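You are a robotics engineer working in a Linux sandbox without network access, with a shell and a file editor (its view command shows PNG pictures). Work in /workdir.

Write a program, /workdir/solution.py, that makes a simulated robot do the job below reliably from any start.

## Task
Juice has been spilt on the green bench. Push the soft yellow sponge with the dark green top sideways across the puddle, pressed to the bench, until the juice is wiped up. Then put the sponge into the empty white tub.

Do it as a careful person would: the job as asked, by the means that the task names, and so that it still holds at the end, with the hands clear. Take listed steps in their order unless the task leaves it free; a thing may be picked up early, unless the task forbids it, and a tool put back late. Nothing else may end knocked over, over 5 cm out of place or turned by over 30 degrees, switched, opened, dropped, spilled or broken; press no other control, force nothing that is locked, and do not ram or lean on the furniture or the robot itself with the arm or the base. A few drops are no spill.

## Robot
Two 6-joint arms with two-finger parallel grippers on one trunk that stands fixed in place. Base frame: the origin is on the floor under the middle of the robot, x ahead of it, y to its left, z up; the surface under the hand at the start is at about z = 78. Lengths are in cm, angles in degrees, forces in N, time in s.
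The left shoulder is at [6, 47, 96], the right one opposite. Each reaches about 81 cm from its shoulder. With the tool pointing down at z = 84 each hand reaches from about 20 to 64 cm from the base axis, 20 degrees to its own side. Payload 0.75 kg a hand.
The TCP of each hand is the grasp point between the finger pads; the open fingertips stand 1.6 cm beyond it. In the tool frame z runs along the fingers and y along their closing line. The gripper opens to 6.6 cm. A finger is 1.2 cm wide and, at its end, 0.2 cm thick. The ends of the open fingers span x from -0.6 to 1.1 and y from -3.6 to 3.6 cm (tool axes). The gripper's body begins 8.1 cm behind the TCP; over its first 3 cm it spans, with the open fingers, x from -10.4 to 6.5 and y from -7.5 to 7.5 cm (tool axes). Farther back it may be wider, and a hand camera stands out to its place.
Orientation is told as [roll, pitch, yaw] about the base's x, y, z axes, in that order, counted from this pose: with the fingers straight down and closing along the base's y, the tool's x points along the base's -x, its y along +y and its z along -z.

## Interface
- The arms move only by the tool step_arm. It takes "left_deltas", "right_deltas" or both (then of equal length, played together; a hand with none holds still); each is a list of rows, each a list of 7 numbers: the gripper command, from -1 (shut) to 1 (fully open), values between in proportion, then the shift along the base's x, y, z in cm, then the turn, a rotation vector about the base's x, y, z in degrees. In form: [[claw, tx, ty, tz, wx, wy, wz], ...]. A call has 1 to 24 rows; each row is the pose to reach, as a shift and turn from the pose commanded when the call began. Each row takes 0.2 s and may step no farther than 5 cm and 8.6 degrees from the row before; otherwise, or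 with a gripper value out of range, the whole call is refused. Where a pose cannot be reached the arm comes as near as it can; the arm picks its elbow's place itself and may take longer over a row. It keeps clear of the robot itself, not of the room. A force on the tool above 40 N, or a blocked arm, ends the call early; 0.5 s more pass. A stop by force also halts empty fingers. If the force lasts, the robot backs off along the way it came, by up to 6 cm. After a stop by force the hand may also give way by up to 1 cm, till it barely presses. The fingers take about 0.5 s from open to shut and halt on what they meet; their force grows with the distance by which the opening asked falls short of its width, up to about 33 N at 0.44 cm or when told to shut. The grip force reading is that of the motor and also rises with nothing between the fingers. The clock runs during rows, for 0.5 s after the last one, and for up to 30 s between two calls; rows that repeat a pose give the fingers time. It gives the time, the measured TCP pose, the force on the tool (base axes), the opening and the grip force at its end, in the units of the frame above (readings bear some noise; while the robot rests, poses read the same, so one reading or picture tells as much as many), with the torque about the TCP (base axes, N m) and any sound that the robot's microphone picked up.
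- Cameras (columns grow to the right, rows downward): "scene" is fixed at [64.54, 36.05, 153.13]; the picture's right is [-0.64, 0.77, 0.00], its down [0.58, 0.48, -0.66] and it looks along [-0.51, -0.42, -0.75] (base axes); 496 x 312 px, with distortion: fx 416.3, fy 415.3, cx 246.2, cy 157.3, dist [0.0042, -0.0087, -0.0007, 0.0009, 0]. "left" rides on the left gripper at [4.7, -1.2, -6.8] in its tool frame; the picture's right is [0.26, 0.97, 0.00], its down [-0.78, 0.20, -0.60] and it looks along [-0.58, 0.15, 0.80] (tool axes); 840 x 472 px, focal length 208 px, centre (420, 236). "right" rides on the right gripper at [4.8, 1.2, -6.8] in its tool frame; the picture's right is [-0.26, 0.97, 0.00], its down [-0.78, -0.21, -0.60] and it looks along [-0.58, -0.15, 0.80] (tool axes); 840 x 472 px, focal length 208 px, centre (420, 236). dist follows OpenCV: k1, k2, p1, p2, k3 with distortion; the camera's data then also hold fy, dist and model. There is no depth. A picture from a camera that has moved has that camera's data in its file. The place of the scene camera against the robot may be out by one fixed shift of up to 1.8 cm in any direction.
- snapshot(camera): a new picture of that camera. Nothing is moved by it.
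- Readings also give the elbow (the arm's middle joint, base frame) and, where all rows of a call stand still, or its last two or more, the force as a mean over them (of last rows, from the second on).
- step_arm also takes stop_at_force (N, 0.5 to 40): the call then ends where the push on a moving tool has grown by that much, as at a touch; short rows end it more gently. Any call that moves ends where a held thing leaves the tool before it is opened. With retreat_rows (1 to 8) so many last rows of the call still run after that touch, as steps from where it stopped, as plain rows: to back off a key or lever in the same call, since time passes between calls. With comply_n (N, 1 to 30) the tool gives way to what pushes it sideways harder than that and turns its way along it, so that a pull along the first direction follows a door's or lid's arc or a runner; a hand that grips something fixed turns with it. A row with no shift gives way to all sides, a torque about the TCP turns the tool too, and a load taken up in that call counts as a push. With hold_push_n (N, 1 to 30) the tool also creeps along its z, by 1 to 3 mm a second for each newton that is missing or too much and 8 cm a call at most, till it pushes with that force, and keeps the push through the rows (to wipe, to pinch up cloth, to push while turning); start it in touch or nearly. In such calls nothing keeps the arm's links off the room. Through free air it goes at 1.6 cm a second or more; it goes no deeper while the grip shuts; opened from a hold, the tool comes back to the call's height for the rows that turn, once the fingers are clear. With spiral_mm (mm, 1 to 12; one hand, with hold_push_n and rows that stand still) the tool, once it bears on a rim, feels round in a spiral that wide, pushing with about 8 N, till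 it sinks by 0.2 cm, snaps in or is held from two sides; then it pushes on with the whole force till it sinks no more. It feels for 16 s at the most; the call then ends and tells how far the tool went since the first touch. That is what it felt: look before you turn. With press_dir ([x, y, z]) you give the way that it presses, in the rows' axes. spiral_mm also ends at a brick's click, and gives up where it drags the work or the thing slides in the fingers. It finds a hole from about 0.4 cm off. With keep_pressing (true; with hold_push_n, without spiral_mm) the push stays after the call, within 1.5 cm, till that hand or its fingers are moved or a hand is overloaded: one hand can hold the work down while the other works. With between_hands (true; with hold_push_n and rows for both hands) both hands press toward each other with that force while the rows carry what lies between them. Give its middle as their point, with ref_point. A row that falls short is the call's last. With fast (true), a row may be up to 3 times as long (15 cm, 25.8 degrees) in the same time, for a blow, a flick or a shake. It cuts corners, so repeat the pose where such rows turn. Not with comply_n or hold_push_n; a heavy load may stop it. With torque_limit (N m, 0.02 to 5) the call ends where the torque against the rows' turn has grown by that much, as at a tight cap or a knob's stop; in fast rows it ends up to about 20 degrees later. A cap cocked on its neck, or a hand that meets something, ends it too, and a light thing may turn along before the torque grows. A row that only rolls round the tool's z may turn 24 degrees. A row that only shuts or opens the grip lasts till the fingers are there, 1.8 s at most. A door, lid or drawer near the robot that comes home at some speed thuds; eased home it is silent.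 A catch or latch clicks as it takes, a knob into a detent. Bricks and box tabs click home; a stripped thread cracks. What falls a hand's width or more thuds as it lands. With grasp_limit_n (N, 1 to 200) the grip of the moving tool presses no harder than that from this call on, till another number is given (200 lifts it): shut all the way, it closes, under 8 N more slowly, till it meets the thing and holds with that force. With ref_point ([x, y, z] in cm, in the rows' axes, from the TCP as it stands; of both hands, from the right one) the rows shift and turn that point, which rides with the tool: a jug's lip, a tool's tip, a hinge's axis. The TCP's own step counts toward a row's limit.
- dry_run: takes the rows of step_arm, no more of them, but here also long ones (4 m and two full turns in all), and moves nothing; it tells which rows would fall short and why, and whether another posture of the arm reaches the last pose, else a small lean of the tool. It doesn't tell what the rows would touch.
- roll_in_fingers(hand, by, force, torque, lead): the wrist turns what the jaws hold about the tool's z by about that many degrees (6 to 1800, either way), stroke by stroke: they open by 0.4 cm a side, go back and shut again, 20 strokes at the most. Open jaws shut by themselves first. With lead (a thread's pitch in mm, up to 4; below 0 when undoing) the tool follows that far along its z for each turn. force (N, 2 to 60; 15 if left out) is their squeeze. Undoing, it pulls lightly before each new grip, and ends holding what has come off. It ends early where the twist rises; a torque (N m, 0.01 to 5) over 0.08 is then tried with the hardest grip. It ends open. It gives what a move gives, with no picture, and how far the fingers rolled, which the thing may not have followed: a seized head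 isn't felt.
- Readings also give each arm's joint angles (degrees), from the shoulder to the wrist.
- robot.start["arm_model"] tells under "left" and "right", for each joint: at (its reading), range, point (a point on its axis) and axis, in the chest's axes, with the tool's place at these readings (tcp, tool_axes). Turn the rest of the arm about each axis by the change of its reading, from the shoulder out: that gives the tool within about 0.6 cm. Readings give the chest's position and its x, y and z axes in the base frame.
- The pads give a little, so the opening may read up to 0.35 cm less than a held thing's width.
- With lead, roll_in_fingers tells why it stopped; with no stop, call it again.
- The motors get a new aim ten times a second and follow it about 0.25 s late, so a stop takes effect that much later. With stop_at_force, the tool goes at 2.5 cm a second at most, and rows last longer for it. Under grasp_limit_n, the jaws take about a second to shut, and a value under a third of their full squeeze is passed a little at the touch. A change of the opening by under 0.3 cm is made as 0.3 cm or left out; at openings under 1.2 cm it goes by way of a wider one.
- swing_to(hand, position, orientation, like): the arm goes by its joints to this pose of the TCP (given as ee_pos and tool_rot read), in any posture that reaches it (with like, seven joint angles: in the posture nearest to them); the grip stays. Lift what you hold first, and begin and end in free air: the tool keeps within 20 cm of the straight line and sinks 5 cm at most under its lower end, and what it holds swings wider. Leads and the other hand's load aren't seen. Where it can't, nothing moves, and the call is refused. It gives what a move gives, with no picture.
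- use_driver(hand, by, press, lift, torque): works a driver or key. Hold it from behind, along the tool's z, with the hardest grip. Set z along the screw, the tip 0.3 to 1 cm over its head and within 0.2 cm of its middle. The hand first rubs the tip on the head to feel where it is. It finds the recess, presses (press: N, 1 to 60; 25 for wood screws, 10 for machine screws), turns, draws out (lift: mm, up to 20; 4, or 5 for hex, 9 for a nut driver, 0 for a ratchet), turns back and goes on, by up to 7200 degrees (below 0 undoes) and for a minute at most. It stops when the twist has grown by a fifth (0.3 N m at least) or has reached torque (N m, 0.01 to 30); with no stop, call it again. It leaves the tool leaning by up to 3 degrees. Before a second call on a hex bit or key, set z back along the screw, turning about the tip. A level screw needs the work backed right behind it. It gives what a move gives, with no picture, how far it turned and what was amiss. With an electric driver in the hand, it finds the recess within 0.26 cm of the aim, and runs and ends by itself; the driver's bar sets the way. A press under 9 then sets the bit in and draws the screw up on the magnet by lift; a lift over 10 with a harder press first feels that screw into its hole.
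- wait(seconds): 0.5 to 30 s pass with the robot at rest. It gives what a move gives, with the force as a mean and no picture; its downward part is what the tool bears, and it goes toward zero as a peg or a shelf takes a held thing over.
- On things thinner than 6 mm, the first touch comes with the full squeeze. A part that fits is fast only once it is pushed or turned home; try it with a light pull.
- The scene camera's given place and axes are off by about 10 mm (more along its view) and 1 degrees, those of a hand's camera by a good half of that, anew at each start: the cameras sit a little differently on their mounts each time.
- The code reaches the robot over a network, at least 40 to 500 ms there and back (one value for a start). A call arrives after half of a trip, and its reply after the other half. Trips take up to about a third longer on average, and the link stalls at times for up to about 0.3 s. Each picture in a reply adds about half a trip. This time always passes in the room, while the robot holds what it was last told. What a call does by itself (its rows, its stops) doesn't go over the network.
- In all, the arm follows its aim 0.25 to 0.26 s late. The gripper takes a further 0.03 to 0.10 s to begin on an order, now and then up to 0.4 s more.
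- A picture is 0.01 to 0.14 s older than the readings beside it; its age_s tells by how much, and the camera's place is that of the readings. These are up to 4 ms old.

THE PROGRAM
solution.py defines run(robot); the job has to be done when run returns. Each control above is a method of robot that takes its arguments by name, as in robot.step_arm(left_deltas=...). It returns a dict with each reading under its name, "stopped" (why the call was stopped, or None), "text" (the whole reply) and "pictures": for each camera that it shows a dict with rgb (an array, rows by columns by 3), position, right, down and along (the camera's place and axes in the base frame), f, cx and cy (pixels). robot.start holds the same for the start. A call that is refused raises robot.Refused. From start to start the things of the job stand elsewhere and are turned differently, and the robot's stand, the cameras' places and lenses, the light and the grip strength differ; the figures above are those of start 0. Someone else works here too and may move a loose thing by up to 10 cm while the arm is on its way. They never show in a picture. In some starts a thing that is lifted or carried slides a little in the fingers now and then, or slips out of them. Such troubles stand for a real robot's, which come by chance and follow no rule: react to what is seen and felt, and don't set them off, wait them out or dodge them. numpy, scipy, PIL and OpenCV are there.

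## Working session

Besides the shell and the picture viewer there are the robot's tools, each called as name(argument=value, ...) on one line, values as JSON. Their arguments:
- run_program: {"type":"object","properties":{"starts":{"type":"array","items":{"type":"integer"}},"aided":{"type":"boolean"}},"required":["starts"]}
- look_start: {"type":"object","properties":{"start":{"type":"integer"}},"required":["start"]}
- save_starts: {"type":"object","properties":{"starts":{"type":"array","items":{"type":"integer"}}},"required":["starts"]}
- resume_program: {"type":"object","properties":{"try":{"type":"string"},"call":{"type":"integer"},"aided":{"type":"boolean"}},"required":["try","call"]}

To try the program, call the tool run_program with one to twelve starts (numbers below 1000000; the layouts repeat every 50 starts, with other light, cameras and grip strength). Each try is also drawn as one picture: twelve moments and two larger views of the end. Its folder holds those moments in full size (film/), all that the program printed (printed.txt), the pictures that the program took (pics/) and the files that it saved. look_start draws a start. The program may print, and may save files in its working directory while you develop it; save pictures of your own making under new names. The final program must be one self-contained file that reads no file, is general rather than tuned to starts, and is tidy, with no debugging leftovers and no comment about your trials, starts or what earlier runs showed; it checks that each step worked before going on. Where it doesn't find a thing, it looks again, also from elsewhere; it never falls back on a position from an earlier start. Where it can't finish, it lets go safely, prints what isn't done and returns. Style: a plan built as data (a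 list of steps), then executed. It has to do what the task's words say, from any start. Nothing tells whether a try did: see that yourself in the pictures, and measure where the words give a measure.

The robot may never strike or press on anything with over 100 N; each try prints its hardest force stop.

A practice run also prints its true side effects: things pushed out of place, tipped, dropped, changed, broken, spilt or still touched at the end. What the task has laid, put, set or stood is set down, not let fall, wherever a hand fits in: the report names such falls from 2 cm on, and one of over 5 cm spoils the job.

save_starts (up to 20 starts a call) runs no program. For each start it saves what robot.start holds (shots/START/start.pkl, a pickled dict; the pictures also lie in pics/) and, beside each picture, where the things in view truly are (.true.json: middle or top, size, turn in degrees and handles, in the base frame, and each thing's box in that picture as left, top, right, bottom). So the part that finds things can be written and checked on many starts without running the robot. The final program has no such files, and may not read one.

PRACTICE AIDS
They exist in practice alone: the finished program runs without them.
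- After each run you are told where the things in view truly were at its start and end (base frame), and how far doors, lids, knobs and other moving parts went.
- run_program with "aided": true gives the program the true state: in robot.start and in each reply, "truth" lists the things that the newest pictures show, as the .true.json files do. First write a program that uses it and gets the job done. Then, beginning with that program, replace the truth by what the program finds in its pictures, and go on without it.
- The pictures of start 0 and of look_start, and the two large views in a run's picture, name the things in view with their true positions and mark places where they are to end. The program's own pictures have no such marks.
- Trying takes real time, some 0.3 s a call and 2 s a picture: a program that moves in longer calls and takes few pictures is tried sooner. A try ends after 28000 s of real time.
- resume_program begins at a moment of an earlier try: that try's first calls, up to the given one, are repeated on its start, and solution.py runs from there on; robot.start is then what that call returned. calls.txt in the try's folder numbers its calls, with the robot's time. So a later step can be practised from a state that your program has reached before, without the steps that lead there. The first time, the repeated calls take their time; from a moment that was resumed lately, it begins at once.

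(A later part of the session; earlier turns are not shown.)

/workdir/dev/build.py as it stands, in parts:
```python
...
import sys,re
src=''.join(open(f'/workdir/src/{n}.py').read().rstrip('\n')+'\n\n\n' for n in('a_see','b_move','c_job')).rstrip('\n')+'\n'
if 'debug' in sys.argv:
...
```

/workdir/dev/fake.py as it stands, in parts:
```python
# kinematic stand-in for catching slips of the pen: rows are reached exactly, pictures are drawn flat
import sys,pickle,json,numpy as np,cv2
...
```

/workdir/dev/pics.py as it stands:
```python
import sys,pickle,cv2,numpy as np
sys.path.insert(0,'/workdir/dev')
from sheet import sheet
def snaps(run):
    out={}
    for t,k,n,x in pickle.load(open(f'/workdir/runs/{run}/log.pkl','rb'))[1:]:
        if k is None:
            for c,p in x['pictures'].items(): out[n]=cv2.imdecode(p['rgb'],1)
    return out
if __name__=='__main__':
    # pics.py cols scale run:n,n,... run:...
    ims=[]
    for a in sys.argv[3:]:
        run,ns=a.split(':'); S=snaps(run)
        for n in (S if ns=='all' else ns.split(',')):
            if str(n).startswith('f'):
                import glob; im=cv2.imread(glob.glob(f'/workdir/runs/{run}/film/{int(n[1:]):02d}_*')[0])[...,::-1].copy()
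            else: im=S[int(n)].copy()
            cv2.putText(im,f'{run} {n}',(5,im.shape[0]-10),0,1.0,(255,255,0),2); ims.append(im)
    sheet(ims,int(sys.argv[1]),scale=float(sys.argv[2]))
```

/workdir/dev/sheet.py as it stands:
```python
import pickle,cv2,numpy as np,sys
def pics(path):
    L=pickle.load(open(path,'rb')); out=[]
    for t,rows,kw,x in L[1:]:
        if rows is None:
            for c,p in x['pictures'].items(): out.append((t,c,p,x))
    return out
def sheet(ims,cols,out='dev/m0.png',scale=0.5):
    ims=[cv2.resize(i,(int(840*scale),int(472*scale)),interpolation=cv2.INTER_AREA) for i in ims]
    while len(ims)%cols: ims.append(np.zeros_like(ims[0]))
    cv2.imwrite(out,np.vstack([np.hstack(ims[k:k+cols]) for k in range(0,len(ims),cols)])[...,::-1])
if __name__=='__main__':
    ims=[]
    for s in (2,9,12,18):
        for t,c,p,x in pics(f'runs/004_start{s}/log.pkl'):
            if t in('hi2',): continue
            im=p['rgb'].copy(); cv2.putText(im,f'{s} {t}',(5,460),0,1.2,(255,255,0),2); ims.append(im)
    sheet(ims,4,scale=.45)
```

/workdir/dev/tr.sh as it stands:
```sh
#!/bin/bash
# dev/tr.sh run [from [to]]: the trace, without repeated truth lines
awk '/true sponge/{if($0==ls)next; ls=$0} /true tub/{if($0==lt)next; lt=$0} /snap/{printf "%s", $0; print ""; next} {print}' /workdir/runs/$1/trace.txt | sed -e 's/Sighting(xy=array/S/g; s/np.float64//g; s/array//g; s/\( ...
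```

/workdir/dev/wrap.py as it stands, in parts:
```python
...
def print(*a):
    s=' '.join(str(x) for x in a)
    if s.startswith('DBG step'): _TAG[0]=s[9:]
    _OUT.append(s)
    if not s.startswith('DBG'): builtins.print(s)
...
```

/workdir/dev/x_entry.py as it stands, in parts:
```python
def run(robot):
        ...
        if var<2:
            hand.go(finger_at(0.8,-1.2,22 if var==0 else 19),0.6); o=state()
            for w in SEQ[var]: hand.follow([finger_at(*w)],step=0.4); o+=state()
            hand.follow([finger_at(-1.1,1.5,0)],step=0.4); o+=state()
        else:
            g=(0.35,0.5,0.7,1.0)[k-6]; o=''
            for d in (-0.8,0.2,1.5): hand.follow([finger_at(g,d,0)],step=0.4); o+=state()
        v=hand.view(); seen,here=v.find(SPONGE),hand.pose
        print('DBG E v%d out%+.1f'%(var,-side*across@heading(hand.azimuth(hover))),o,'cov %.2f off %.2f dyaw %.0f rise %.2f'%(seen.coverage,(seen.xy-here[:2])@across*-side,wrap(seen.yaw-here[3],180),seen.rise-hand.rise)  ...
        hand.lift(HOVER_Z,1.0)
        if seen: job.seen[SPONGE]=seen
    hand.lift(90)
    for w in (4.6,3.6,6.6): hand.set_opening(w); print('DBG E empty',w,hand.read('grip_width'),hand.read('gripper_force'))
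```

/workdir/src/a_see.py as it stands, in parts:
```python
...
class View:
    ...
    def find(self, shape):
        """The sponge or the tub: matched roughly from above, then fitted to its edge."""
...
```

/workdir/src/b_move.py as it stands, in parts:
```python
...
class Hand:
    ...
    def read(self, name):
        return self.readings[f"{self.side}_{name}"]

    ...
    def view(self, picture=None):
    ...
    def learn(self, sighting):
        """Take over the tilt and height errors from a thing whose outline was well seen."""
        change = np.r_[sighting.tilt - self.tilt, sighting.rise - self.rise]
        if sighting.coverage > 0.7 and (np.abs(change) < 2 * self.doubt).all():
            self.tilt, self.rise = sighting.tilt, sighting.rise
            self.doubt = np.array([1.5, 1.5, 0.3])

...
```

run_program(starts=[0,1,3], aided=true)

```text
start 0: the program ran to its end; ended at 252 s after 189 calls; force stops 0; side effects: tub spare was pushed out of place; picture: runs/010_start0/film.png
truly, at the start (base frame, cm): sponge middle [36.5, -14.4, 79.6]; spare tub middle [35.2, 17.9, 80.7], turned 39.0 degrees; rubber stamp middle [54.0, -20.0, 81.9], turned -90.0 degrees; ink pad middle [54.6, -34.0, 78.9], turned 90.0 degrees; ink pad lid middle [62.0, -34.0, 79.5], turned to 180.0 degrees (shut 0.0, open 180.0); hinge lug middle [55.8, 26.1, 80.1], turned -62.0 degrees; hinge lug middle [58.1, 22.4, 80.3], turned -43.0 degrees; hinge lug middle [57.9, 18.1, 79.2], turned -18.0 degrees; hinge lug middle [56.0, 29.5, 80.0], turned 118.0 degrees; hinge lug middle [58.4, 21.5, 79.4], turned 1.0 degrees; hinge lug middle [59.0, 17.7, 79.5], turned 93.0 degrees; hinge lug middle [59.0, 18.1, 79.8], turned 178.0 degrees; turquoise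 parts tub middle [59.7, 25.8, 81.7], turned 82.0 degrees; hinge lug middle [59.7, 19.7, 79.8], turned 20.0 degrees; hinge lug middle [58.9, 22.6, 78.6], turned 169.0 degrees; hinge lug middle [55.6, 31.7, 79.9], turned -76.0 degrees
truly, at the end (base frame, cm): sponge middle [37.2, -14.3, 79.6]; spare tub middle [38.4, 13.7, 80.7], turned 30.0 degrees; rubber stamp middle [54.0, -20.0, 81.9], turned -90.0 degrees; ink pad middle [54.6, -34.0, 78.9], turned 90.0 degrees; ink pad lid middle [62.0, -34.0, 79.5], turned to 180.0 degrees (shut 0.0, open 180.0); turquoise parts tub middle [59.7, 25.8, 81.7], turned 82.0 degrees; white paper scrap middle [59.5, 9.5, 78.1], its own corners [[63.5, 8.6, 78.0], [61.4, 13.1, 78.0], [55.5, 10.4, 78.0], [57.6, 5.9, 78.0]], 100% lying open; hinge lug middle [65.3, 29.2, 79.8], turned 172.0 degrees; hinge lug middle [65.6, 33.9, 80.3], turned 174.0 degrees; blue divider board middle [75.8, -6.2, 78.7], turned 85.0 degrees; inspection sheet middle [78.5, -13.5, 78.9], its own corners [[95.7, -19.2, 78.4], [89.6, 0.9, 79.0], [61.2, -7.8, 79.0], [67.4, -27.8, 78.0]], 100% lying open; hinge lug middle [63.1, 45.8, 79.2], turned 4.0 degrees; hinge lug middle [62.5, 43.9, 78.8], turned -140.0 degrees; hinge lug middle [60.9, 46.8, 79.0], turned 142.0 degrees; hinge lug middle [59.7, 49.6, 79.3], turned 98.0 degrees; inspection sheet middle [79.2, -12.8, 78.8], its own corners [[96.1, -19.4, 78.2], [91.1, 1.0, 78.9], [62.3, -6.2, 78.9], [67.3, -26.5, 78.0]], 100% lying open
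truly, parts that move: ink pad lid turns from 0 (shut) to 180 (open) degrees: 180 at the start, 180 to 180 on the way, 180 at the end

start 1: the program ran to its end; ended at 258 s after 178 calls; force stops 0; side effects: none; picture: runs/010_start1/film.png
truly, at the start (base frame, cm): sponge middle [41.4, -21.3, 79.6]; spare tub middle [36.4, 27.6, 80.7], turned -106.0 degrees; hinge lug middle [54.2, 19.4, 79.8], turned 56.0 degrees; hinge lug middle [54.8, 25.5, 79.2], turned 116.0 degrees; hinge lug middle [54.2, 21.0, 79.4], turned -39.0 degrees; hinge lug middle [55.8, 26.1, 80.1], turned -62.0 degrees; hinge lug middle [54.7, 27.3, 78.6], turned -112.0 degrees; hinge lug middle [54.2, 30.0, 79.7], turned 165.0 degrees; hinge lug middle [55.7, 22.9, 79.2], turned 125.0 degrees; hinge lug middle [56.0, 29.5, 80.0], turned 118.0 degrees; hinge lug middle [55.8, 20.7, 79.2], turned 178.0 degrees; hinge lug middle [58.1, 22.5, 80.3], turned -43.0 degrees; hinge lug middle [56.8, 25.2, 78.5], turned -178.0 degrees; hinge lug middle [56.5, 28.0, 78.6], turned 100.0 degrees; turquoise parts tub middle [59.7, 25.8, 81.7], turned 82.0 degrees; hinge lug middle [58.4, 21.6, 79.4], turned 1.0 degrees
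truly, at the end (base frame, cm): sponge middle [41.3, -22.7, 79.6]; spare tub middle [36.5, 28.0, 80.7], turned -105.0 degrees; rubber stamp middle [54.0, -20.0, 81.9], turned -90.0 degrees; ink pad middle [54.6, -34.0, 78.9], turned 90.0 degrees; ink pad lid middle [62.0, -34.0, 79.5], turned to 180.0 degrees (shut 0.0, open 180.0); hinge lug middle [54.8, 25.5, 79.2], turned 116.0 degrees; hinge lug middle [54.2, 19.4, 79.8], turned 56.0 degrees; hinge lug middle [54.2, 21.0, 79.4], turned -39.0 degrees; hinge lug middle [54.7, 27.3, 78.6], turned -112.0 degrees; hinge lug middle [55.8, 26.1, 80.1], turned -62.0 degrees; hinge lug middle [54.2, 30.0, 79.7], turned 165.0 degrees; hinge lug middle [56.0, 29.5, 80.0], turned 118.0 degrees; hinge lug middle [55.7, 22.9, 79.2], turned 125.0 degrees; hinge lug middle [55.6, 31.7, 79.9], turned -76.0 degrees; hinge lug middle [56.5, 28.0, 78.6], turned 100.0 degrees; hinge lug middle [55.8, 20.7, 79.2], turned 178.0 degrees
truly, parts that move: ink pad lid turns from 0 (shut) to 180 (open) degrees: 180 at the start, 180 to 180 on the way, 180 at the end

start 3: the program ran to its end; ended at 68 s after 51 calls; force stops 1, the hardest at 40 N; side effects: sponge is still touched; sponge was laid on the spill, not wiped over it; picture: runs/010_start3/film.png
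truly, at the start (base frame, cm): sponge middle [32.5, -23.6, 79.6]; spare tub middle [35.2, 18.0, 80.7], turned 163.0 degrees; rubber stamp middle [54.0, -20.0, 81.9], turned -90.0 degrees; ink pad middle [54.6, -34.0, 78.9], turned 90.0 degrees; hinge lug middle [55.8, 26.1, 80.1], turned -62.0 degrees; ink pad lid middle [62.0, -34.0, 79.5], turned to 180.0 degrees (shut 0.0, open 180.0); hinge lug middle [59.0, 17.7, 79.5], turned 93.0 degrees; hinge lug middle [58.1, 22.4, 80.3], turned -43.0 degrees; hinge lug middle [58.4, 21.5, 79.4], turned 1.0 degrees; hinge lug middle [56.8, 25.2, 78.5], turned -178.0 degrees; hinge lug middle [59.0, 18.1, 79.8], turned 178.0 degrees; hinge lug middle [56.0, 29.5, 80.0], turned 118.0 degrees; hinge lug middle [59.7, 19.7, 79.8], turned 20.0 degrees; hinge lug middle [56.5, 28.0, 78.6], turned 100.0 degrees; hinge lug middle [58.9, 22.6, 78.6], turned 169.0 degrees; turquoise parts tub middle [59.7, 25.8, 81.7], turned 82.0 degrees
truly, at the end (base frame, cm): sponge middle [33.8, -23.3, 81.9]; spare tub middle [36.3, 5.4, 80.7], turned 168.0 degrees; rubber stamp middle [54.0, -20.0, 81.9], turned -90.0 degrees; ink pad middle [54.6, -34.0, 78.9], turned 90.0 degrees; ink pad lid middle [62.0, -34.0, 79.5], turned to 180.0 degrees (shut 0.0, open 180.0); hinge lug middle [56.8, 25.2, 78.5], turned -178.0 degrees; hinge lug middle [58.1, 22.4, 80.3], turned -43.0 degrees; turquoise parts tub middle [59.7, 25.8, 81.7], turned 82.0 degrees; hinge lug middle [58.4, 21.5, 79.4], turned 1.0 degrees; hinge lug middle [58.4, 25.8, 79.2], turned -86.0 degrees; hinge lug middle [59.1, 30.8, 79.8], turned -39.0 degrees; hinge lug middle [58.9, 22.6, 78.6], turned 169.0 degrees; hinge lug middle [58.8, 24.7, 79.6], turned -165.0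 degrees; hinge lug middle [59.4, 25.1, 79.2], turned -164.0 degrees; hinge lug middle [58.6, 33.5, 78.5], turned -130.0 degrees; hinge lug middle [59.7, 19.7, 79.8], turned 20.0 degrees
truly, parts that move: ink pad lid turns from 0 (shut) to 180 (open) degrees: 180 at the start, 180 to 180 on the way, 180 at the end
Traceback (most recent call last):
  File "solution.py", line 960, in run
    try: _run(p)
         ~~~~^^^
  File "solution.py", line 923, in run
    hand.go(at_height(base,base[2]+3)); o+=state(); hand.go(at_height(base,base[2]+drop),0.25,step=0.6); o+=state()+' open '
    ~~~~~~~^^^^^^^^^^^^^^^^^^^^^^^^^^^
  File "solution.py", line 447, in go
    self.follow([*via, pose], step)
    ~~~~~~~~~~~^^^^^^^^^^^^^^^^^^^^
  File "solution.py", line 443, in follow
    self.send([np.r_[aim[0] - tcp, turn_between(axes, aim[1])] for aim in aims[first + 1:first + 1 + MOST_ROWS]],
    ~~~~~~~~~^^^^^^^^^^^^^^^^^^^^^^^^^^^^^^^^^^^^^^^^^^^^^^^^^^^^^^^^^^^^^^^^^^^^^^^^^^^^^^^^^^^^^^^^^^^^^^^^^^^^
  File "solution.py", line 489, in send
    raise Trouble(f"a move was stopped ({reply['stopped']})")
<run_path>.Trouble: a move was stopped (stopped in row 1 (right hand): the held thing left the tool; the commanded pose is now the measured one)
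```

```bash
cd /workdir && grep -h "DBG [TE]\|Error\|Trouble" runs/010_*/trace.txt | cut -c5-220
```

```text
T lean 0.0 off [0.66 0.13] [hand 0.0 0.1 tip 7.6 w 6.60 | tub -3.8 -4.6 z80.7 yaw 40]
T open 2.6 [hand 0.2 0.1 tip 2.5 w 6.58 | tub -4.7 -6.0 z80.8 yaw 37]
T open 2.0 [hand -0.0 0.1 tip 2.0 w 6.58 | tub -4.5 -6.0 z80.8 yaw 36]
T open 1.4 [hand 0.0 0.1 tip 1.3 w 6.58 | tub -4.4 -6.0 z80.7 yaw 35]
T slide 2 [hand 1.8 -0.0 tip 2.9 w 6.60 | tub -3.3 -5.7 z81.0 yaw 34]
T slide 3 [hand 3.0 0.0 tip 2.6 w 6.60 | tub -2.3 -5.6 z82.0 yaw 34]
T slide 4 [hand 3.9 0.1 tip 2.5 w 6.60 | tub -1.4 -5.5 z82.0 yaw 32]
T slide 5 [hand 4.9 -0.2 tip 2.6 w 6.60 | tub -0.3 -5.4 z81.8 yaw 29]
T slide 6 [hand 6.0 0.1 tip 2.7 w 6.60 | tub 0.8 -5.4 z81.7 yaw 31]
T slide 0 [hand 0.3 -0.0 tip 2.3 w 6.60 | tub 0.5 -5.3 z80.7 yaw 30]
T slide -2 [hand -2.2 0.1 tip 2.6 w 6.60 | tub 0.5 -5.3 z80.7 yaw 30]
T slide -3 [hand -2.9 0.0 tip 2.6 w 6.60 | tub 0.5 -5.3 z80.7 yaw 30]
T slide -4 [hand -3.8 -0.0 tip 2.6 w 6.60 | tub 0.5 -5.3 z80.7 yaw 30]
T slide -5 [hand -5.1 0.0 tip 2.6 w 6.60 | tub 0.5 -5.3 z80.7 yaw 30]
T slide -6 [hand -5.8 0.0 tip 2.6 w 6.60 | tub 0.4 -5.3 z80.7 yaw 30]
T slide 0 [hand -0.3 -0.1 tip 2.9 w 6.60 | tub 0.4 -5.3 z80.7 yaw 30]
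E 0 0 1.7 0  g5.3(-0.2 -0.1 d1.7 y-0|0.0 0.0)(-0.2 -0.0 d-0.4 y-0|1.9 2.1)(-0.2 -0.0 d-0.2 y0|1.6 1.8) open (-0.1 0.1 d-0.2 y1|0.0 0.0)(0.0 -0.0 d-2.2 y1|0.0 0.0)
E 1 2 0.6 4  g4.3(-2.1 0.3 d1.1 y-5|0.0 0.1)(-2.1 0.2 d-1.2 y-4|2.0 2.2)(-2.1 0.2 d0.4 y-4|0.4 0.6) open (-2.0 0.2 d0.4 y-6|0.0 0.0)(-6.1 0.6 d1.1 y-8|0.0 0.0)(-6.2 0.6 d-2.3 y-8|0.0 0.0)
E 2 0 1.7 0  g4.8(-0.1 -0.0 d1.2 y-1|0.0 0.1)(-0.1 -0.0 d-1.2 y-1|2.2 2.4)(-0.1 -0.1 d-0.7 y-1|1.6 1.9) open (-0.4 0.1 d-0.7 y-1|0.0 0.0)(-0.5 0.1 d-2.0 y-1|0.0 0.0)
E 3 3 0.6 3  g4.2(-3.5 -0.2 d1.7 y6|0.0 0.0)(-3.4 -0.2 d-0.9 y6|2.2 2.5)(-3.5 -0.2 d1.0 y6|0.3 0.7) open (-3.4 -0.2 d1.1 y6|0.0 0.0)(-6.1 -0.2 d1.5 y6|0.0 0.0)(-6.2 -0.3 d-2.1 y6|0.0 0.0)
E 4 0 1.7 0  g4.4(0.0 -0.0 d1.2 y-1|0.0 0.0)(-0.0 -0.0 d-1.2 y-1|2.2 2.4)(-0.0 -0.0 d-0.6 y-1|1.5 1.7) open (0.2 -0.1 d-0.5 y-2|0.0 0.0)(0.1 -0.3 d-1.5 y-2|0.0 0.0)
E 5 2 0.9 4  g5.3(-2.4 -0.1 d1.7 y4|0.0 0.0)(-2.3 -0.1 d-0.6 y4|1.9 2.2)(-2.3 -0.1 d0.9 y4|0.4 0.7) open (-2.2 -0.1 d0.9 y3|0.0 0.0)(-6.1 -0.1 d1.2 y4|0.0 0.0)(-6.2 -0.2 d-2.0 y4|0.0 0.0)
E 6 0 0.6 6  g4.5(0.3 -0.1 d1.4 y-1|0.0 0.0)(0.2 -0.1 d-0.7 y-1|1.9 2.1)(0.3 -0.1 d0.8 y-1|0.3 0.6) open (0.2 0.1 d0.8 y-1|0.0 0.0)(-5.5 0.2 d1.2 y-1|0.0 0.0)(-5.6 0.0 d-2.2 y-1|0.0 0.0)
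E 7 2 1.7 0  g3.9(-2.0 0.3 d1.1 y-5|0.0 0.0)(-2.0 0.2 d-1.1 y-5|1.9 2.1)(-2.1 0.2 d-0.5 y-5|1.3 1.5) open (-1.8 0.3 d-0.5 y-8|0.0 0.0)(-1.7 0.3 d-2.2 y-7|0.0 0.0)
E 8 3 0.9 3  g4.4(-3.3 0.5 d1.4 y-7|0.0 0.0)(-3.3 0.3 d-1.1 y-7|2.0 2.3)(-3.2 0.4 d0.5 y-7|0.4 0.7) open (-3.0 0.4 d0.5 y-6|0.0 0.0)(-5.9 0.6 d0.7 y-7|0.0 0.0)(-5.9 0.5 d-2.1 y-7|0.0 0.0)
E 9 2 0.6 4  g5.7(-2.2 -0.2 d1.6 y5|0.0 0.1)(-2.1 -0.1 d-0.9 y5|2.0 2.4)(-2.2 -0.1 d1.0 y5|0.2 0.5) open (-2.1 -0.1 d1.0 y3|0.0 0.0)(-6.0 0.1 d1.5 y0|0.0 0.0)(-5.9 -0.0 d-2.2 y0|0.0 0.0)
T lean 0.0 off [0.32 0.34] [hand -0.0 -0.2 tip 7.6 w 6.60 | tub 0.0 0.0 z80.7 yaw -106]
T open 2.6 [hand -0.0 0.1 tip 2.8 w 6.60 | tub 0.0 0.0 z80.7 yaw -106]
T open 2.0 [hand -0.0 -0.3 tip 2.0 w 6.60 | tub 0.0 0.0 z80.7 yaw -106]
T open 1.4 [hand 0.0 -0.3 tip 1.3 w 6.08 | tub 0.0 -0.1 z80.8 yaw -106]
T slide 2 [hand 1.8 0.2 tip 2.7 w 6.56 | tub 0.0 0.0 z80.7 yaw -106]
T slide 3 [hand 3.1 0.0 tip 2.6 w 6.56 | tub 0.0 0.0 z80.7 yaw -106]
T slide 4 [hand 3.9 -0.0 tip 2.7 w 6.56 | tub 0.0 0.0 z80.7 yaw -106]
T slide 5 [hand 5.1 -0.1 tip 2.5 w 6.56 | tub 0.0 0.0 z80.7 yaw -106]
T slide 6 [hand 5.9 0.1 tip 2.6 w 6.56 | tub 0.1 -0.1 z80.8 yaw -105]
T slide 0 [hand 0.1 -0.1 tip 2.4 w 6.56 | tub 0.1 -0.1 z80.7 yaw -105]
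T slide -2 [hand -1.9 0.0 tip 2.7 w 6.56 | tub 0.1 -0.1 z80.7 yaw -105]
T slide -3 [hand -3.0 -0.1 tip 2.7 w 6.56 | tub 0.1 -0.1 z80.7 yaw -105]
T slide -4 [hand -3.9 0.1 tip 2.7 w 6.56 | tub 0.1 -0.1 z80.7 yaw -105]
T slide -5 [hand -5.0 -0.1 tip 2.5 w 6.56 | tub 0.1 -0.1 z80.7 yaw -105]
T slide -6 [hand -6.0 0.0 tip 2.6 w 6.56 | tub -0.3 0.0 z80.7 yaw -105]
T slide 0 [hand -0.2 0.1 tip 2.8 w 6.56 | tub -0.4 -0.0 z80.7 yaw -105]
E 0 0 1.7 0  g3.0(-0.4 0.0 d1.5 y-3|0.0 0.1)(-0.4 -0.1 d-1.2 y-2|2.3 2.6)(-0.4 -0.1 d-0.1 y-2|1.2 1.5) open (-0.4 0.3 d-0.0 y-4|0.0 0.0)(-0.5 0.3 d-1.7 y-4|0.0 0.0)
E 1 2 0.6 4  g2.5(-2.1 0.2 d1.2 y-6|0.0 0.1)(-2.0 0.0 d-1.6 y-5|2.3 2.6)(-2.0 0.1 d0.6 y-5|0.2 0.5) open (-1.8 0.3 d0.6 y-4|0.0 0.0)(-2.9 0.9 d0.7 y-20|2.8 6.1)(-5.9 1.5 d-2.0 y-27|0.0 0.0)
E 2 0 1.7 0  g3.0(0.2 0.3 d1.5 y-0|0.0 0.1)(0.0 0.3 d-1.0 y3|0.0 0.0)(0.5 0.6 d-0.3 y3|0.0 0.0) open (0.5 0.5 d-0.1 y3|0.0 0.0)(0.4 0.5 d-1.6 y3|0.0 0.0)
E 3 3 0.6 3  g2.0(-3.0 0.6 d1.6 y-2|0.0 0.2)(-2.9 0.9 d-0.9 y2|0.0 0.0)(-2.8 0.6 d1.0 y2|0.0 0.0) open (-2.8 1.1 d1.0 y3|0.6 1.3)(-2.5 1.5 d1.2 y4|3.0 6.6)(-6.1 0.3 d-2.2 y1|0.0 0.0)
E 4 0 1.7 0  g2.5(-0.2 -0.2 d1.2 y-2|0.0 0.1)(-0.0 -0.2 d-1.5 y-2|2.4 2.6)(-0.1 -0.1 d-0.6 y-2|1.4 1.7) open (0.0 -0.5 d-0.4 y-4|0.0 0.0)(-0.0 -0.5 d-1.7 y-4|0.0 0.0)
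E 5 2 0.9 4  g2.0(-1.9 0.6 d1.5 y-1|0.0 0.1)(-2.0 0.5 d-0.6 y2|0.0 0.0)(-1.7 0.5 d0.7 y2|0.0 0.0) open (-1.6 0.8 d0.8 y2|0.4 0.9)(-1.9 1.2 d0.8 y-3|2.9 6.5)(-5.5 -1.3 d-2.0 y25|0.0 0.0)
E 6 0 0.6 6  g2.6(-0.3 -0.1 d1.2 y-4|0.1 0.4)(-0.2 -0.0 d-1.2 y-4|2.3 2.8)(-0.2 0.0 d0.5 y-4|0.4 0.9) open (-0.2 -0.2 d0.9 y-5|0.0 0.0)(-3.0 -0.1 d0.8 y4|0.0 0.0)(-3.0 -0.0 d-2.1 y4|0.0 0.0)
E 7 2 1.7 0  g2.8(-2.5 -0.1 d1.3 y2|0.0 0.1)(-2.5 -0.2 d-1.3 y2|2.3 2.5)(-2.5 -0.1 d-0.4 y2|1.4 1.6) open (-1.9 -0.1 d-0.4 y2|0.0 0.0)(-1.8 -0.0 d-2.2 y2|0.0 0.0)
E 8 3 0.9 3  g2.2(-3.1 0.5 d1.3 y-7|0.0 0.1)(-3.1 0.3 d-1.3 y-8|2.2 2.5)(-3.1 0.4 d0.3 y-8|0.4 0.8) open (-3.0 0.5 d0.6 y-5|0.0 0.0)(-5.7 1.7 d0.7 y-27|0.0 0.0)(-5.6 1.7 d-2.2 y-28|0.0 0.0)
E 9 2 0.6 4  g3.2(-2.0 0.5 d1.7 y-5|0.0 0.1)(-1.9 0.5 d-0.7 y-0|0.0 0.0)(-1.7 0.6 d0.9 y-0|0.0 0.0) open (-1.7 1.3 d1.1 y-1|0.6 1.6)(-2.1 1.8 d1.1 y-7|2.8 6.6)(-6.3 0.3 d-1.9 y-3|0.0 0.0)
T lean 0.0 off [ 0.21 -0.17] [hand -0.1 0.2 tip 7.5 w 6.60 | tub 2.5 -5.1 z80.7 yaw 164]
T open 2.6 [hand -0.1 0.1 tip 2.4 w 6.55 | tub 4.8 -11.1 z80.7 yaw 168]
T open 2.0 [hand 0.1 0.1 tip 1.9 w 6.58 | tub 4.9 -11.2 z80.7 yaw 168]
T open 1.4 [hand -0.0 0.1 tip 1.3 w 6.58 | tub 5.0 -11.5 z80.7 yaw 168]
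T slide 2 [hand 1.9 -0.1 tip 2.7 w 6.58 | tub 5.0 -11.5 z80.7 yaw 168]
T slide 3 [hand 3.0 0.1 tip 2.5 w 6.58 | tub 5.0 -11.5 z80.7 yaw 168]
T slide 4 [hand 4.1 0.1 tip 2.7 w 6.58 | tub 5.0 -11.5 z80.7 yaw 168]
T slide 5 [hand 5.0 -0.0 tip 2.5 w 6.58 | tub 5.0 -11.5 z80.7 yaw 168]
T slide 6 [hand 6.0 -0.0 tip 2.6 w 6.58 | tub 5.0 -11.6 z80.7 yaw 168]
T slide 0 [hand -0.1 0.0 tip 2.4 w 6.58 | tub 5.0 -11.6 z80.7 yaw 168]
T slide -2 [hand -1.9 -0.0 tip 2.8 w 6.58 | tub 5.0 -11.6 z80.7 yaw 168]
T slide -3 [hand -3.0 0.1 tip 2.6 w 6.58 | tub 5.0 -11.6 z80.7 yaw 168]
T slide -4 [hand -4.0 -0.1 tip 2.6 w 6.58 | tub 5.0 -11.6 z80.7 yaw 168]
T slide -5 [hand -5.0 0.0 tip 2.7 w 6.58 | tub 5.0 -11.6 z80.7 yaw 168]
T slide -6 [hand -6.0 0.1 tip 2.6 w 6.58 | tub 5.0 -11.6 z80.7 yaw 168]
T slide 0 [hand -0.1 -0.2 tip 2.6 w 6.58 | tub 5.0 -11.6 z80.7 yaw 168]
raise Trouble(f"a move was stopped ({reply['stopped']})")
_path>.Trouble: a move was stopped (stopped in row 1 (right hand): the held thing left the tool; the commanded pose is now the measured one)
```

```bash
cd /workdir && W=200 dev/tr.sh 010_start3 | tail -42 | grep -v "true tub"
```

```text
 #36 snap right
 #37 t49.8 r n7 d[-6.27 -1.53 -3.87] -> [33.09 -22.56 97.93] rot [0.7 0.3 42.2] F [13.2 11.0 4.0] w 6.60 g 0.0 
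 #38 snap right
 #39 t53.2 r n13 d[ -0.92 -1.23 -13.8 ] -> [31.74 -23.76 85.32] rot [0.5 -2.1 114.2] F [2.8 2.6 7.4] w 6.60 g 0.0 
 #40 snap right
 #41 t54.2 r n1 d[-0. -0. -0.32] -> [31.77 -23.74 84.92] rot [0.5 -2.1 114.2] F [1.5 3.1 6.8] w 6.60 g 0.1 
 #42 t55.5 r n3 d[-0.56 -0.09 1.08] -> [31.27 -24.12 85.11] rot [-19.3 -1.1 114.2] F [9.3 9.6 -3.4] w 6.60 g 0.0 
 #43 t57.1 r n5 d[-0.23 0.1 -2.43] -> [30.83 -24.16 83.33] rot [-17.8 -1.2 114.0] F [-5.9 -6.9 3.0] w 6.60 g 0.1 
 #44 t58.3 r n3 d[ 0.86 0.26 -0.44] -> [31.5 -23.79 82.83] rot [-15.5 -1.0 114.2] F [-10.0 -8.2 0.0] w 6.60 g 0.0 
 #45 t59.3 r n2 d[ 0.58 0.2 -0.18] -> [32.08 -23.6 82.62] rot [-13.6 -1.2 113.6] F [-10.6 -8.6 1.8] w 6.60 g 0.0 
 true sponge [32.6 -23.6 79.6] top 81.2 corners [[28.0 -20.7 78.3] [31.8 -28.9 78.3] [37.2 -26.4 80.9] [33.5 -18.2 80.9]]
 #46 t60.5 r n3 d[ 0.41 0.2 -0.17] -> [32.57 -23.34 82.48] rot [-9.6 -1.3 114.2] F [-10.8 -8.5 1.1] w 6.60 g 0.1 
 true sponge [33.0 -23.5 79.6] top 81.2 corners [[28.4 -20.6 78.3] [32.1 -28.8 78.3] [37.6 -26.3 80.9] [33.9 -18.2 80.9]]
 #47 t62.5 r n7 d[ 0.76 0.32 -0.59] -> [33.21 -23.02 81.82] rot [0.4 -1.2 113.6] F [-12.5 -8.6 1.5] w 6.60 g 0.0 
 true sponge [33.3 -23.4 79.6] top 81.2 corners [[28.8 -20.5 78.3] [32.4 -28.7 78.3] [37.9 -26.2 80.9] [34.2 -18.0 78.3]]
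 #48 t63.5 r n2 d[ 0.28 0.1 -0.64] -> [33.44 -22.89 81.24] rot [0.2 -1.3 113.8] F [-8.7 -7.0 5.9] w 6.60 g 0.1 
 true sponge [33.4 -23.3 79.6] top 81.2 corners [[28.9 -20.4 78.3] [32.5 -28.6 78.3] [38.0 -26.2 78.3] [34.3 -18.0 78.3]]
 #49 t65.7 r n3 d[0. 0. 0.] -> [33.53 -22.89 81.27] rot [0.1 -1.5 114.0] F [0.0 -0.7 1.6] w 4.56 g 4.0 stopped in row 3 (right hand): the held thing left the tool;  
 true sponge [33.6 -23.2 79.6] top 81.2 corners [[29.0 -20.5 78.4] [32.6 -28.5 78.4] [38.2 -26.0 80.9] [34.6 -17.9 78.3]]
 #50 t66.5 r n1 d[0. 0. 0.] -> [33.53 -22.88 81.27] rot [0.1 -1.5 114.0] F [-0.7 0.0 0.8] w 4.44 g 4.3 
 true sponge [33.6 -23.2 79.6] top 81.2 corners [[29.0 -20.5 78.4] [32.6 -28.5 78.4] [38.2 -26.0 78.3] [34.6 -18.0 78.4]]
 #51 t68.0 r n1 d[0.31 0.21 3.69] -> [33.52 -22.96 83.94] rot [0.6 -1.0 113.9] F [1.7 1.4 0.7] w 4.39 g 4.2 stopped in row 1 (right hand): the held thing left the tool;  
 true sponge [33.8 -23.3 81.9] top 83.8 corners [[29.2 -20.5 82.9] [32.8 -28.5 83.0] [38.5 -26.0 80.9] [34.9 -18.0 80.8]]
Traceback (most recent call last):
 File "solution.py" line 960 in run
 try: _run(p)
 ~~~~^^^
 File "solution.py" line 923 in run
 hand.go(at_height(base,base[2]+3)); o+=state(); hand.go(at_height(base,base[2]+drop),0.25,step=0.6); o+=state()+' open '
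 ~~~~~~~^^^^^^^^^^^^^^^^^^^^^^^^^^^
 File "solution.py" line 447 in go
 self.follow([*via pose] step)
 ~~~~~~~~~~~^^^^^^^^^^^^^^^^^^^^
 File "solution.py" line 443 in follow
 self.send([np.r_[aim[0] - tcp turn_between(axes aim[1])] for aim in aims[first + 1:first + 1 + MOST_ROWS]],
 ~~~~~~~~~^^^^^^^^^^^^^^^^^^^^^^^^^^^^^^^^^^^^^^^^^^^^^^^^^^^^^^^^^^^^^^^^^^^^^^^^^^^^^^^^^^^^^^^^^^^^^^^^^^^^
 File "solution.py" line 489 in send
 raise Trouble(f"a move was stopped ({reply['stopped']})")
<run_path>.Trouble: a move was stopped (stopped in row 1 (right hand): the held thing left the tool; )
```

View /workdir/runs/010_start3/film.png

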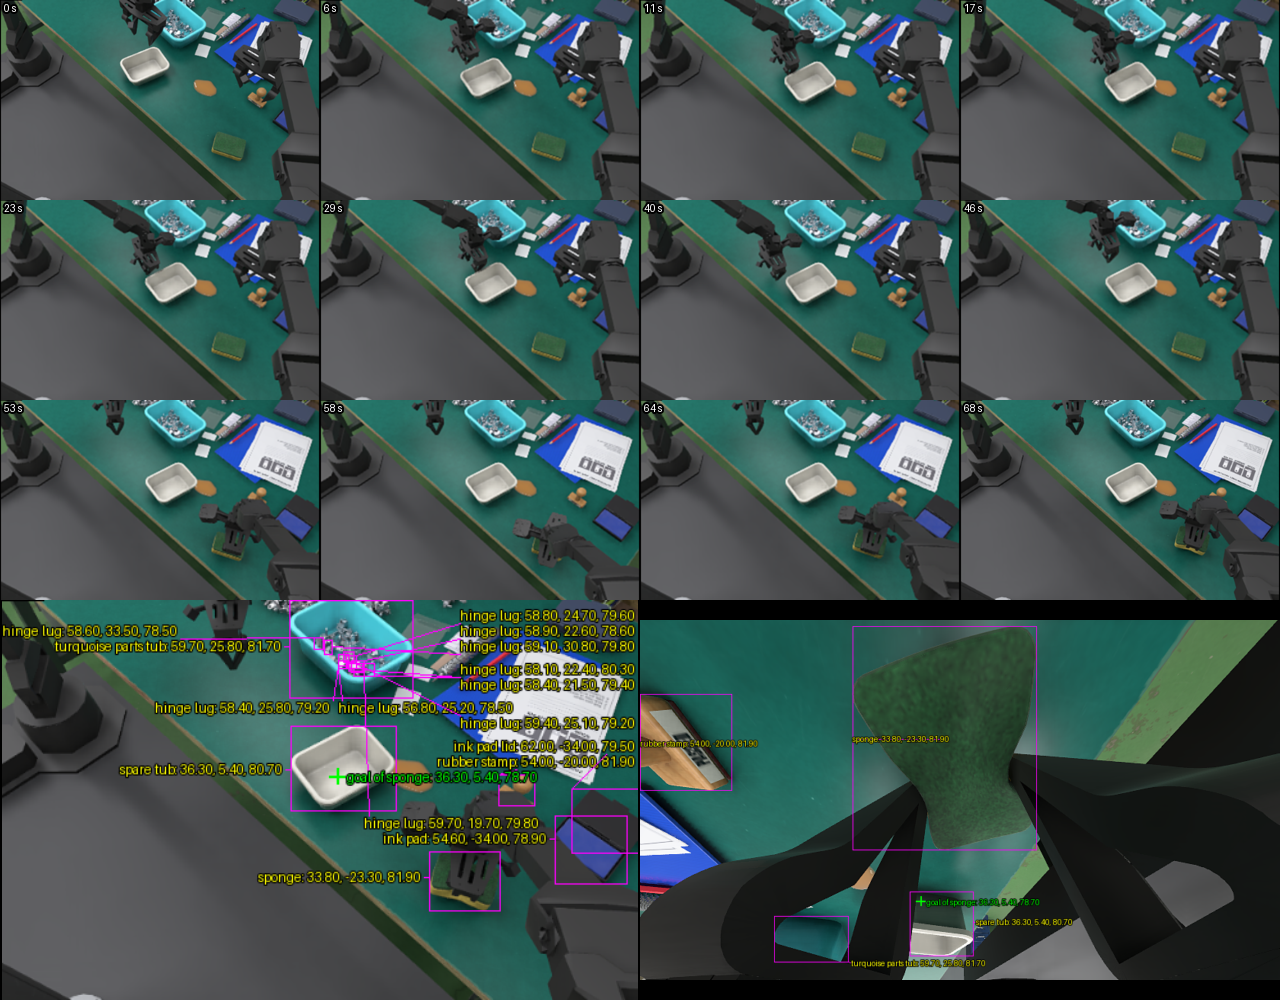

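```bash
cd /workdir && W=180 dev/tr.sh 010_start3 | head -24 | grep -v "true sponge"; ls runs/010_start3; grep -h -i "spill" runs/00[4-9]*/*.txt | sort | uniq -c | cut -c1-150; echo; for r in 009_start1 010_start1; do echo $r; W=150 dev/tr.sh $r | grep " r n3 d\[0. 0. 0.\]" | grep -v "w 6" | head -5; done
```

```text
 true tub [35.2 18.0 80.7] yaw 163.0
 #1 snap left
 #2 t2.4 l n7 d[ 3.69 3.04 -4.86] -> [35.97 17.32 97.99] rot [-1.0 0.6 -44.5] F [1.5 -3.4 6.4] w 6.60 g 0.1 
 #3 snap left
 #4 t4.3 l n5 d[ -0.78 0.63 -11.47] -> [35.42 18.06 86.62] rot [0.5 -0.2 -18.6] F [2.9 -2.6 6.2] w 6.60 g 0.0 
 true tub [36.0 12.4 80.7] yaw 164.0
 #5 snap left
 true tub [36.1 12.1 80.7] yaw 164.0
DBG T lean 0.0 off [ 0.21 -0.17] [hand -0.1 0.2 tip 7.5 w 6.60 | tub 2.5 -5.1 z80.7 yaw 164]
 #6 t5.8 l n3 d[0. 0. 0.] -> [35.46 18.0 86.51] rot [0.4 -0.4 -18.6] F [3.3 -2.5 5.6] w 3.60 g 0.0 
 true tub [36.6 8.4 80.7] yaw 165.0
 #7 t7.8 l n7 d[-0.17 -0.16 -4.81] -> [35.36 18.11 81.94] rot [-0.6 -0.2 -17.7] F [4.0 -1.0 8.0] w 3.55 g 0.1 
 true tub [36.6 7.9 80.7] yaw 165.0
 #8 t8.7 l n1 d[ 0.41 -0.63 0.1 ] -> [35.28 17.86 81.45] rot [0.0 -0.1 -18.4] F [-9.5 11.6 3.3] w 3.58 g 0.0 
 true tub [36.5 7.4 80.7] yaw 166.0
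 #9 t10.9 l n3 d[0. 0. 0.] -> [35.33 17.92 81.48] rot [0.1 -0.1 -18.5] F [-1.7 2.6 0.1] w 6.55 g 0.1 
 true tub [36.3 6.0 80.7] yaw 168.0
DBG T open 2.6 [hand -0.1 0.1 tip 2.4 w 6.55 | tub 4.8 -11.1 z80.7 yaw 168]
 #10 t12.3 l n3 d[0. 0. 0.] -> [35.37 17.85 81.48] rot [0.0 -0.3 -18.5] F [-1.3 1.7 0.3] w 3.58 g 0.1 
 #11 t13.1 l n1 d[ 0.12 -0.06 -0.41] -> [35.21 17.6 80.99] rot [-0.7 0.3 -18.0] F [-9.6 8.9 3.2] w 3.58 g 0.0 
 #12 t13.9 l n1 d[0.28 0.43 0.77] -> [35.49 17.82 80.96] rot [-0.1 -0.1 -18.6] F [8.4 -9.9 -3.2] w 3.58 g 0.1 
 #13 t15.8 l n3 d[0. 0. 0.] -> [35.55 17.93 80.98] rot [0.0 -0.1 -18.7] F [-1.1 1.7 -1.6] w 6.60 g 0.1 stopped in row 3 (left hand): the force on the tool passed its limit at 40 N 
 true tub [36.3 5.8 80.7] yaw 168.0
calls.txt
film
film.png
log.pkl
pics
printed.txt
solution.py
trace.txt

009_start1
 #17 t20.0 r n3 d[0. 0. 0.] -> [42.71 -21.5 80.86] rot [-3.1 0.1 39.7] F [-4.2 -2.8 -0.1] w 3.68 g 7.7 stopped in row 3 (right hand): the held thing l
 #34 t42.3 r n3 d[0. 0. 0.] -> [41.77 -19.96 81.4] rot [-3.3 0.3 39.7] F [-2.7 -2.8 -0.6] w 4.78 g 3.0 stopped in row 3 (right hand): the held thing l
 #50 t64.0 r n3 d[0. 0. 0.] -> [41.33 -20.16 81.53] rot [-3.5 0.3 40.5] F [-3.1 -3.4 -0.3] w 4.72 g 3.7 stopped in row 3 (right hand): the held thing 
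 #83 t107.3 r n3 d[0. 0. 0.] -> [40.09 -17.96 80.76] rot [-2.8 0.0 42.5] F [-3.5 -1.8 1.2] w 3.62 g 7.4 stopped in row 3 (right hand): the held thing 
 #99 t129.9 r n3 d[0. 0. 0.] -> [41.03 -18.42 80.7] rot [-2.9 0.2 41.9] F [1.2 1.7 5.5] w 3.60 g 7.7 
010_start1
 #49 t69.4 r n3 d[0. 0. 0.] -> [42.6 -21.82 81.91] rot [-1.1 1.7 40.0] F [-4.8 -4.0 5.2] w 4.24 g 3.0 
 #62 t86.8 r n3 d[0. 0. 0.] -> [40.9 -21.98 82.27] rot [-0.7 1.1 35.6] F [2.4 1.4 5.7] w 4.30 g 2.5 
 #76 t112.9 r n3 d[0. 0. 0.] -> [43.63 -20.67 81.97] rot [-1.9 0.7 8.5] F [-2.3 -3.7 4.6] w 4.28 g 3.0 
 #90 t130.4 r n3 d[0. 0. 0.] -> [40.1 -20.69 81.88] rot [-1.5 0.9 11.6] F [2.7 -0.1 7.2] w 4.26 g 2.0 
 #104 t151.9 r n3 d[0. 0. 0.] -> [43.6 -21.44 82.24] rot [-1.1 0.6 12.6] F [5.7 4.1 5.1] w 4.30 g 2.5 
```

```bash
cd /workdir && cat > dev/replay.py <<'E'
# replays the pictures of a run through the current perception: python3 dev/replay.py run [side]
import sys,pickle,numpy as np,cv2
np.set_printoptions(suppress=True,linewidth=200,precision=2)
G={}; exec(''.join(open(f'/workdir/src/{n}.py').read()+'\n' for n in('a_see','b_move','c_job')),G)
class R: pass
def load(run):
    L=pickle.load(open(f'/workdir/runs/{run}/log.pkl','rb')); r=R(); r.start=L[0][3]; rd=dict(r.start); H={s:G['Hand'](r,s,rd) for s in('left','right')}
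    for tag,k,n,x in L[1:]:
        if k is not None:
            rd.update(x)
            for s in H:
                if s+'_deltas' in k: H[s].opening=round((k[s+'_deltas'][-1][0]+1)*3.3,3)
            continue
        for c,p in x['pictures'].items():
            yield tag,n,c,H.get(c),dict(p,rgb=cv2.imdecode(p['rgb'],1)),{t['name']:t for t in x.get('truth') or []}
if __name__=='__main__':
    for tag,n,c,h,p,T in load(sys.argv[1]):
        if h is None or (len(sys.argv)>2 and c!=sys.argv[2]): continue
        v=h.view(p)
        for sh,name in((G['SPONGE'],'sponge'),(G['TUB'],'spare tub')):
            s=v.find(sh)
            if s: 
                near=np.linalg.norm(s.xy-v.tcp[:2])<8
                print(n,c[0],name[:6],'tcp',v.tcp,'err',s.xy-T[name]['centre'][:2] if name in T else s.xy,'yaw %.0f cov %.2f'%(s.yaw,s.coverage),'tilt',s.tilt,'rise %.2f'%s.rise,'mount',h.mount)
                if near and h.opening==6.6: h.learn(s)
E
for r in 009_start1 010_start1; do echo $r; python3 dev/replay.py $r right | head -6; done
```

```text
009_start1
2 r sponge tcp [ 26.99 -10.69 108.47] err [ 1.9  -1.84] yaw 37 cov 0.89 tilt [-0.32  1.58] rise -0.30 mount [-0.17 -0.32  0.81]
2 r spare  tcp [ 26.99 -10.69 108.47] err [1.61 1.05] yaw 73 cov 0.86 tilt [ 3.29 -1.04] rise 0.19 mount [-0.17 -0.32  0.81]
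4 r sponge tcp [ 43.9  -22.29  97.95] err [ 1.46 -0.  ] yaw 39 cov 1.00 tilt [ 1.73 -2.45] rise 0.14 mount [-0.13 -0.3   0.83]
6 r sponge tcp [ 42.45 -21.43  85.01] err [0.41 0.38] yaw 40 cov 1.00 tilt [ 2.92 -0.94] rise 0.39 mount [-0.17 -0.31  0.81]
8 r sponge tcp [ 41.65 -20.9   83.95] err [0.36 0.49] yaw 40 cov 1.00 tilt [ 3.31 -0.61] rise 0.19 mount [-0.18 -0.32  0.82]
59 r sponge tcp [ 40.1  -18.84  84.71] err [-0.16 -1.11] yaw 129 cov 0.67 tilt [3.48 0.37] rise 0.10 mount [-0.18 -0.32  0.83]
010_start1
34 r sponge tcp [ 26.99 -10.68 108.48] err [ 1.93 -1.84] yaw 38 cov 0.89 tilt [-0.42  1.59] rise -0.33 mount [-0.18 -0.32  0.85]
34 r spare  tcp [ 26.99 -10.68 108.48] err [1.57 0.95] yaw 74 cov 0.86 tilt [ 3.37 -1.14] rise 0.05 mount [-0.18 -0.32  0.85]
36 r sponge tcp [ 43.65 -22.25  98.02] err [ 1.43 -0.17] yaw 38 cov 1.00 tilt [ 1.46 -1.95] rise 0.17 mount [-0.18 -0.32  0.85]
36 r spare  tcp [ 43.65 -22.25  98.02] err [ 0.9  -0.36] yaw 75 cov 0.33 tilt [ 3.66 -1.04] rise 0.22 mount [-0.18 -0.32  0.85]
38 r sponge tcp [ 42.45 -21.71  85.51] err [0.45 0.32] yaw 40 cov 1.00 tilt [ 2.55 -1.  ] rise 0.36 mount [-0.19 -0.3   0.81]
40 r sponge tcp [ 41.79 -20.96  85.32] err [0.4  0.43] yaw 40 cov 1.00 tilt [ 3.14 -0.81] rise 0.22 mount [-0.19 -0.31  0.84]
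```

```bash
cd /workdir && W=170 dev/tr.sh 010_start1 "#33" "#56" | grep -v "true tub" | sed 's/corners.*//'
```

```text
 #33 t52.5 l n11 d[-5.84 -2.03 10.3 ] -> [31.39 25.72 100.13] rot [3.6 3.5 -40.4] F [1.4 -0.1 -9.5] w 6.56 g 0.0 
 #34 snap right
 #35 t54.9 r n8 d[ 17.21 -11.28 -10.88] -> [43.65 -22.25 98.02] rot [1.0 0.4 33.5] F [-13.7 -9.0 -2.2] w 6.60 g 0.1 
 #36 snap right
 #37 t56.7 r n5 d[ -1.72 0.56 -12.8 ] -> [42.45 -21.71 85.51] rot [-0.8 2.1 38.4] F [2.5 1.1 5.5] w 6.60 g 0.0 
 #38 snap right
 #39 t57.7 r n1 d[-0.36 0.91 1.38] -> [41.79 -20.96 85.32] rot [-1.2 2.3 40.0] F [6.0 5.0 -4.5] w 6.60 g 0.1 
 #40 snap right
 #41 t58.7 r n1 d[0.12 0.09 0.6 ] -> [41.61 -21.01 85.42] rot [-1.2 2.9 40.0] F [-0.3 -0.6 -7.7] w 6.60 g 0.1 
 #42 t59.8 r n3 d[-0.78 1.16 -0.82] -> [41.13 -19.58 86.19] rot [-20.6 0.7 40.1] F [-9.0 -10.8 1.5] w 6.60 g 0.0 
 #43 t61.6 r n6 d[-0.41 -0.55 -2.52] -> [40.99 -19.81 84.07] rot [-19.1 1.6 39.7] F [0.2 1.0 5.1] w 6.60 g 0.0 
 #44 t62.6 r n2 d[ 0.21 -0.35 -0.68] -> [41.09 -20.18 83.43] rot [-17.3 2.1 39.8] F [-0.5 0.0 5.7] w 6.60 g 0.0 
 #45 t63.6 r n2 d[ 0.69 -0.35 0.51] -> [41.58 -20.71 83.15] rot [-14.8 2.1 39.5] F [3.9 4.5 0.6] w 6.60 g 0.0 
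 true sponge [41.5 -21.4 79.6] top 81.2 
 #46 t64.8 r n3 d[ 0.47 -0.21 0.43] -> [41.8 -21.04 82.86] rot [-11.1 2.3 39.7] F [9.4 9.2 -2.6] w 6.60 g 0.1 
 true sponge [41.7 -21.5 79.6] top 81.2 
 #47 t66.8 r n7 d[ 0.96 -0.54 -0.64] -> [42.75 -21.7 82.83] rot [-0.8 1.4 39.1] F [-4.4 -3.6 0.0] w 6.60 g 0.0 
 true sponge [42.4 -21.8 79.9] top 81.7 
 #48 t67.9 r n3 d[-0.67 -0.33 -1.71] -> [42.62 -21.77 82.08] rot [-0.9 1.8 39.5] F [2.1 1.3 5.6] w 6.60 g 0.1 
 true sponge [42.5 -21.9 79.6] top 81.2 
 #49 t69.4 r n3 d[0. 0. 0.] -> [42.6 -21.82 81.91] rot [-1.1 1.7 40.0] F [-4.8 -4.0 5.2] w 4.24 g 3.0 
 true sponge [42.5 -22.0 79.6] top 81.3 
 #50 t70.7 r n1 d[0.52 0.39 4.6 ] -> [42.5 -21.75 84.68] rot [-0.9 2.3 39.9] F [2.1 2.6 -8.5] w 4.38 g 2.4 
 true sponge [42.3 -21.9 81.9] top 83.8 
 #51 t71.6 r n2 d[-0.41 -0.53 -2.71] -> [42.62 -21.81 83.96] rot [-1.2 1.3 40.1] F [2.2 1.9 5.8] w 4.38 g 2.4 
 true sponge [42.5 -21.9 81.2] top 83.0 
 #52 t72.4 r n1 d[ 0.2 0.18 -0.13] -> [42.56 -21.87 83.6] rot [-1.2 1.6 40.1] F [-7.9 -6.6 3.9] w 4.38 g 2.0 
 true sponge [42.4 -22.0 80.8] top 82.7 
 #53 t73.6 r n3 d[0. 0. 0.] -> [42.61 -21.85 83.46] rot [-1.3 1.6 40.1] F [-7.7 -4.4 2.7] w 6.60 g 0.0 
 true sponge [42.7 -22.2 79.6] top 81.2 
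 #54 t75.0 r n4 d[0.29 0.22 3.61] -> [42.59 -21.84 85.18] rot [-1.2 2.3 40.0] F [1.2 0.9 -10.4] w 6.60 g 0.0 
DBG E 0 0 1.7 0 g3.0(-0.4 0.0 d1.5 y-3|0.0 0.1)(-0.4 -0.1 d-1.2 y-2|2.3 2.6)(-0.4 -0.1 d-0.1 y-2|1.2 1.5) open (-0.4 0.3 d-0.0 y-4|0.0 0.0)(-0.5 0.3 d-1.7 y-4|0.0 0.0)
 #55 t76.1 r n3 d[-0.84 -2.61 -0.65] -> [42.33 -24.09 85.81] rot [18.9 2.0 35.2] F [7.9 3.8 -0.8] w 6.60 g 0.1 
```

```bash
cd /workdir && python3 dev/pics.py 2 0.75 005_start7:80,86 005_start18:58,64 && W=120 dev/tr.sh 010_start1 "#76" "#80" | grep -v true
```

```text
 #76 t112.9 r n3 d[0. 0. 0.] -> [43.63 -20.67 81.97] rot [-1.9 0.7 8.5] F [-2.3 -3.7 4.6] w 4.28 g 3.0 
 #77 t114.2 r n1 d[0.08 0.1 4.3 ] -> [43.24 -20.94 84.44] rot [-2.5 1.9 8.8] F [-0.2 -0.7 -9.6] w 4.52 g 0.0 
 #78 t115.2 r n2 d[-0.08 -0.07 -2.39] -> [43.67 -20.59 84.17] rot [-1.6 0.1 8.6] F [2.5 1.1 5.9] w 4.52 g 0.1 
 #79 t115.9 r n1 d[ 0.15 0.01 -0.27] -> [43.64 -20.63 83.74] rot [-1.7 0.4 8.6] F [-4.1 -2.1 4.8] w 4.52 g 0.1 
```

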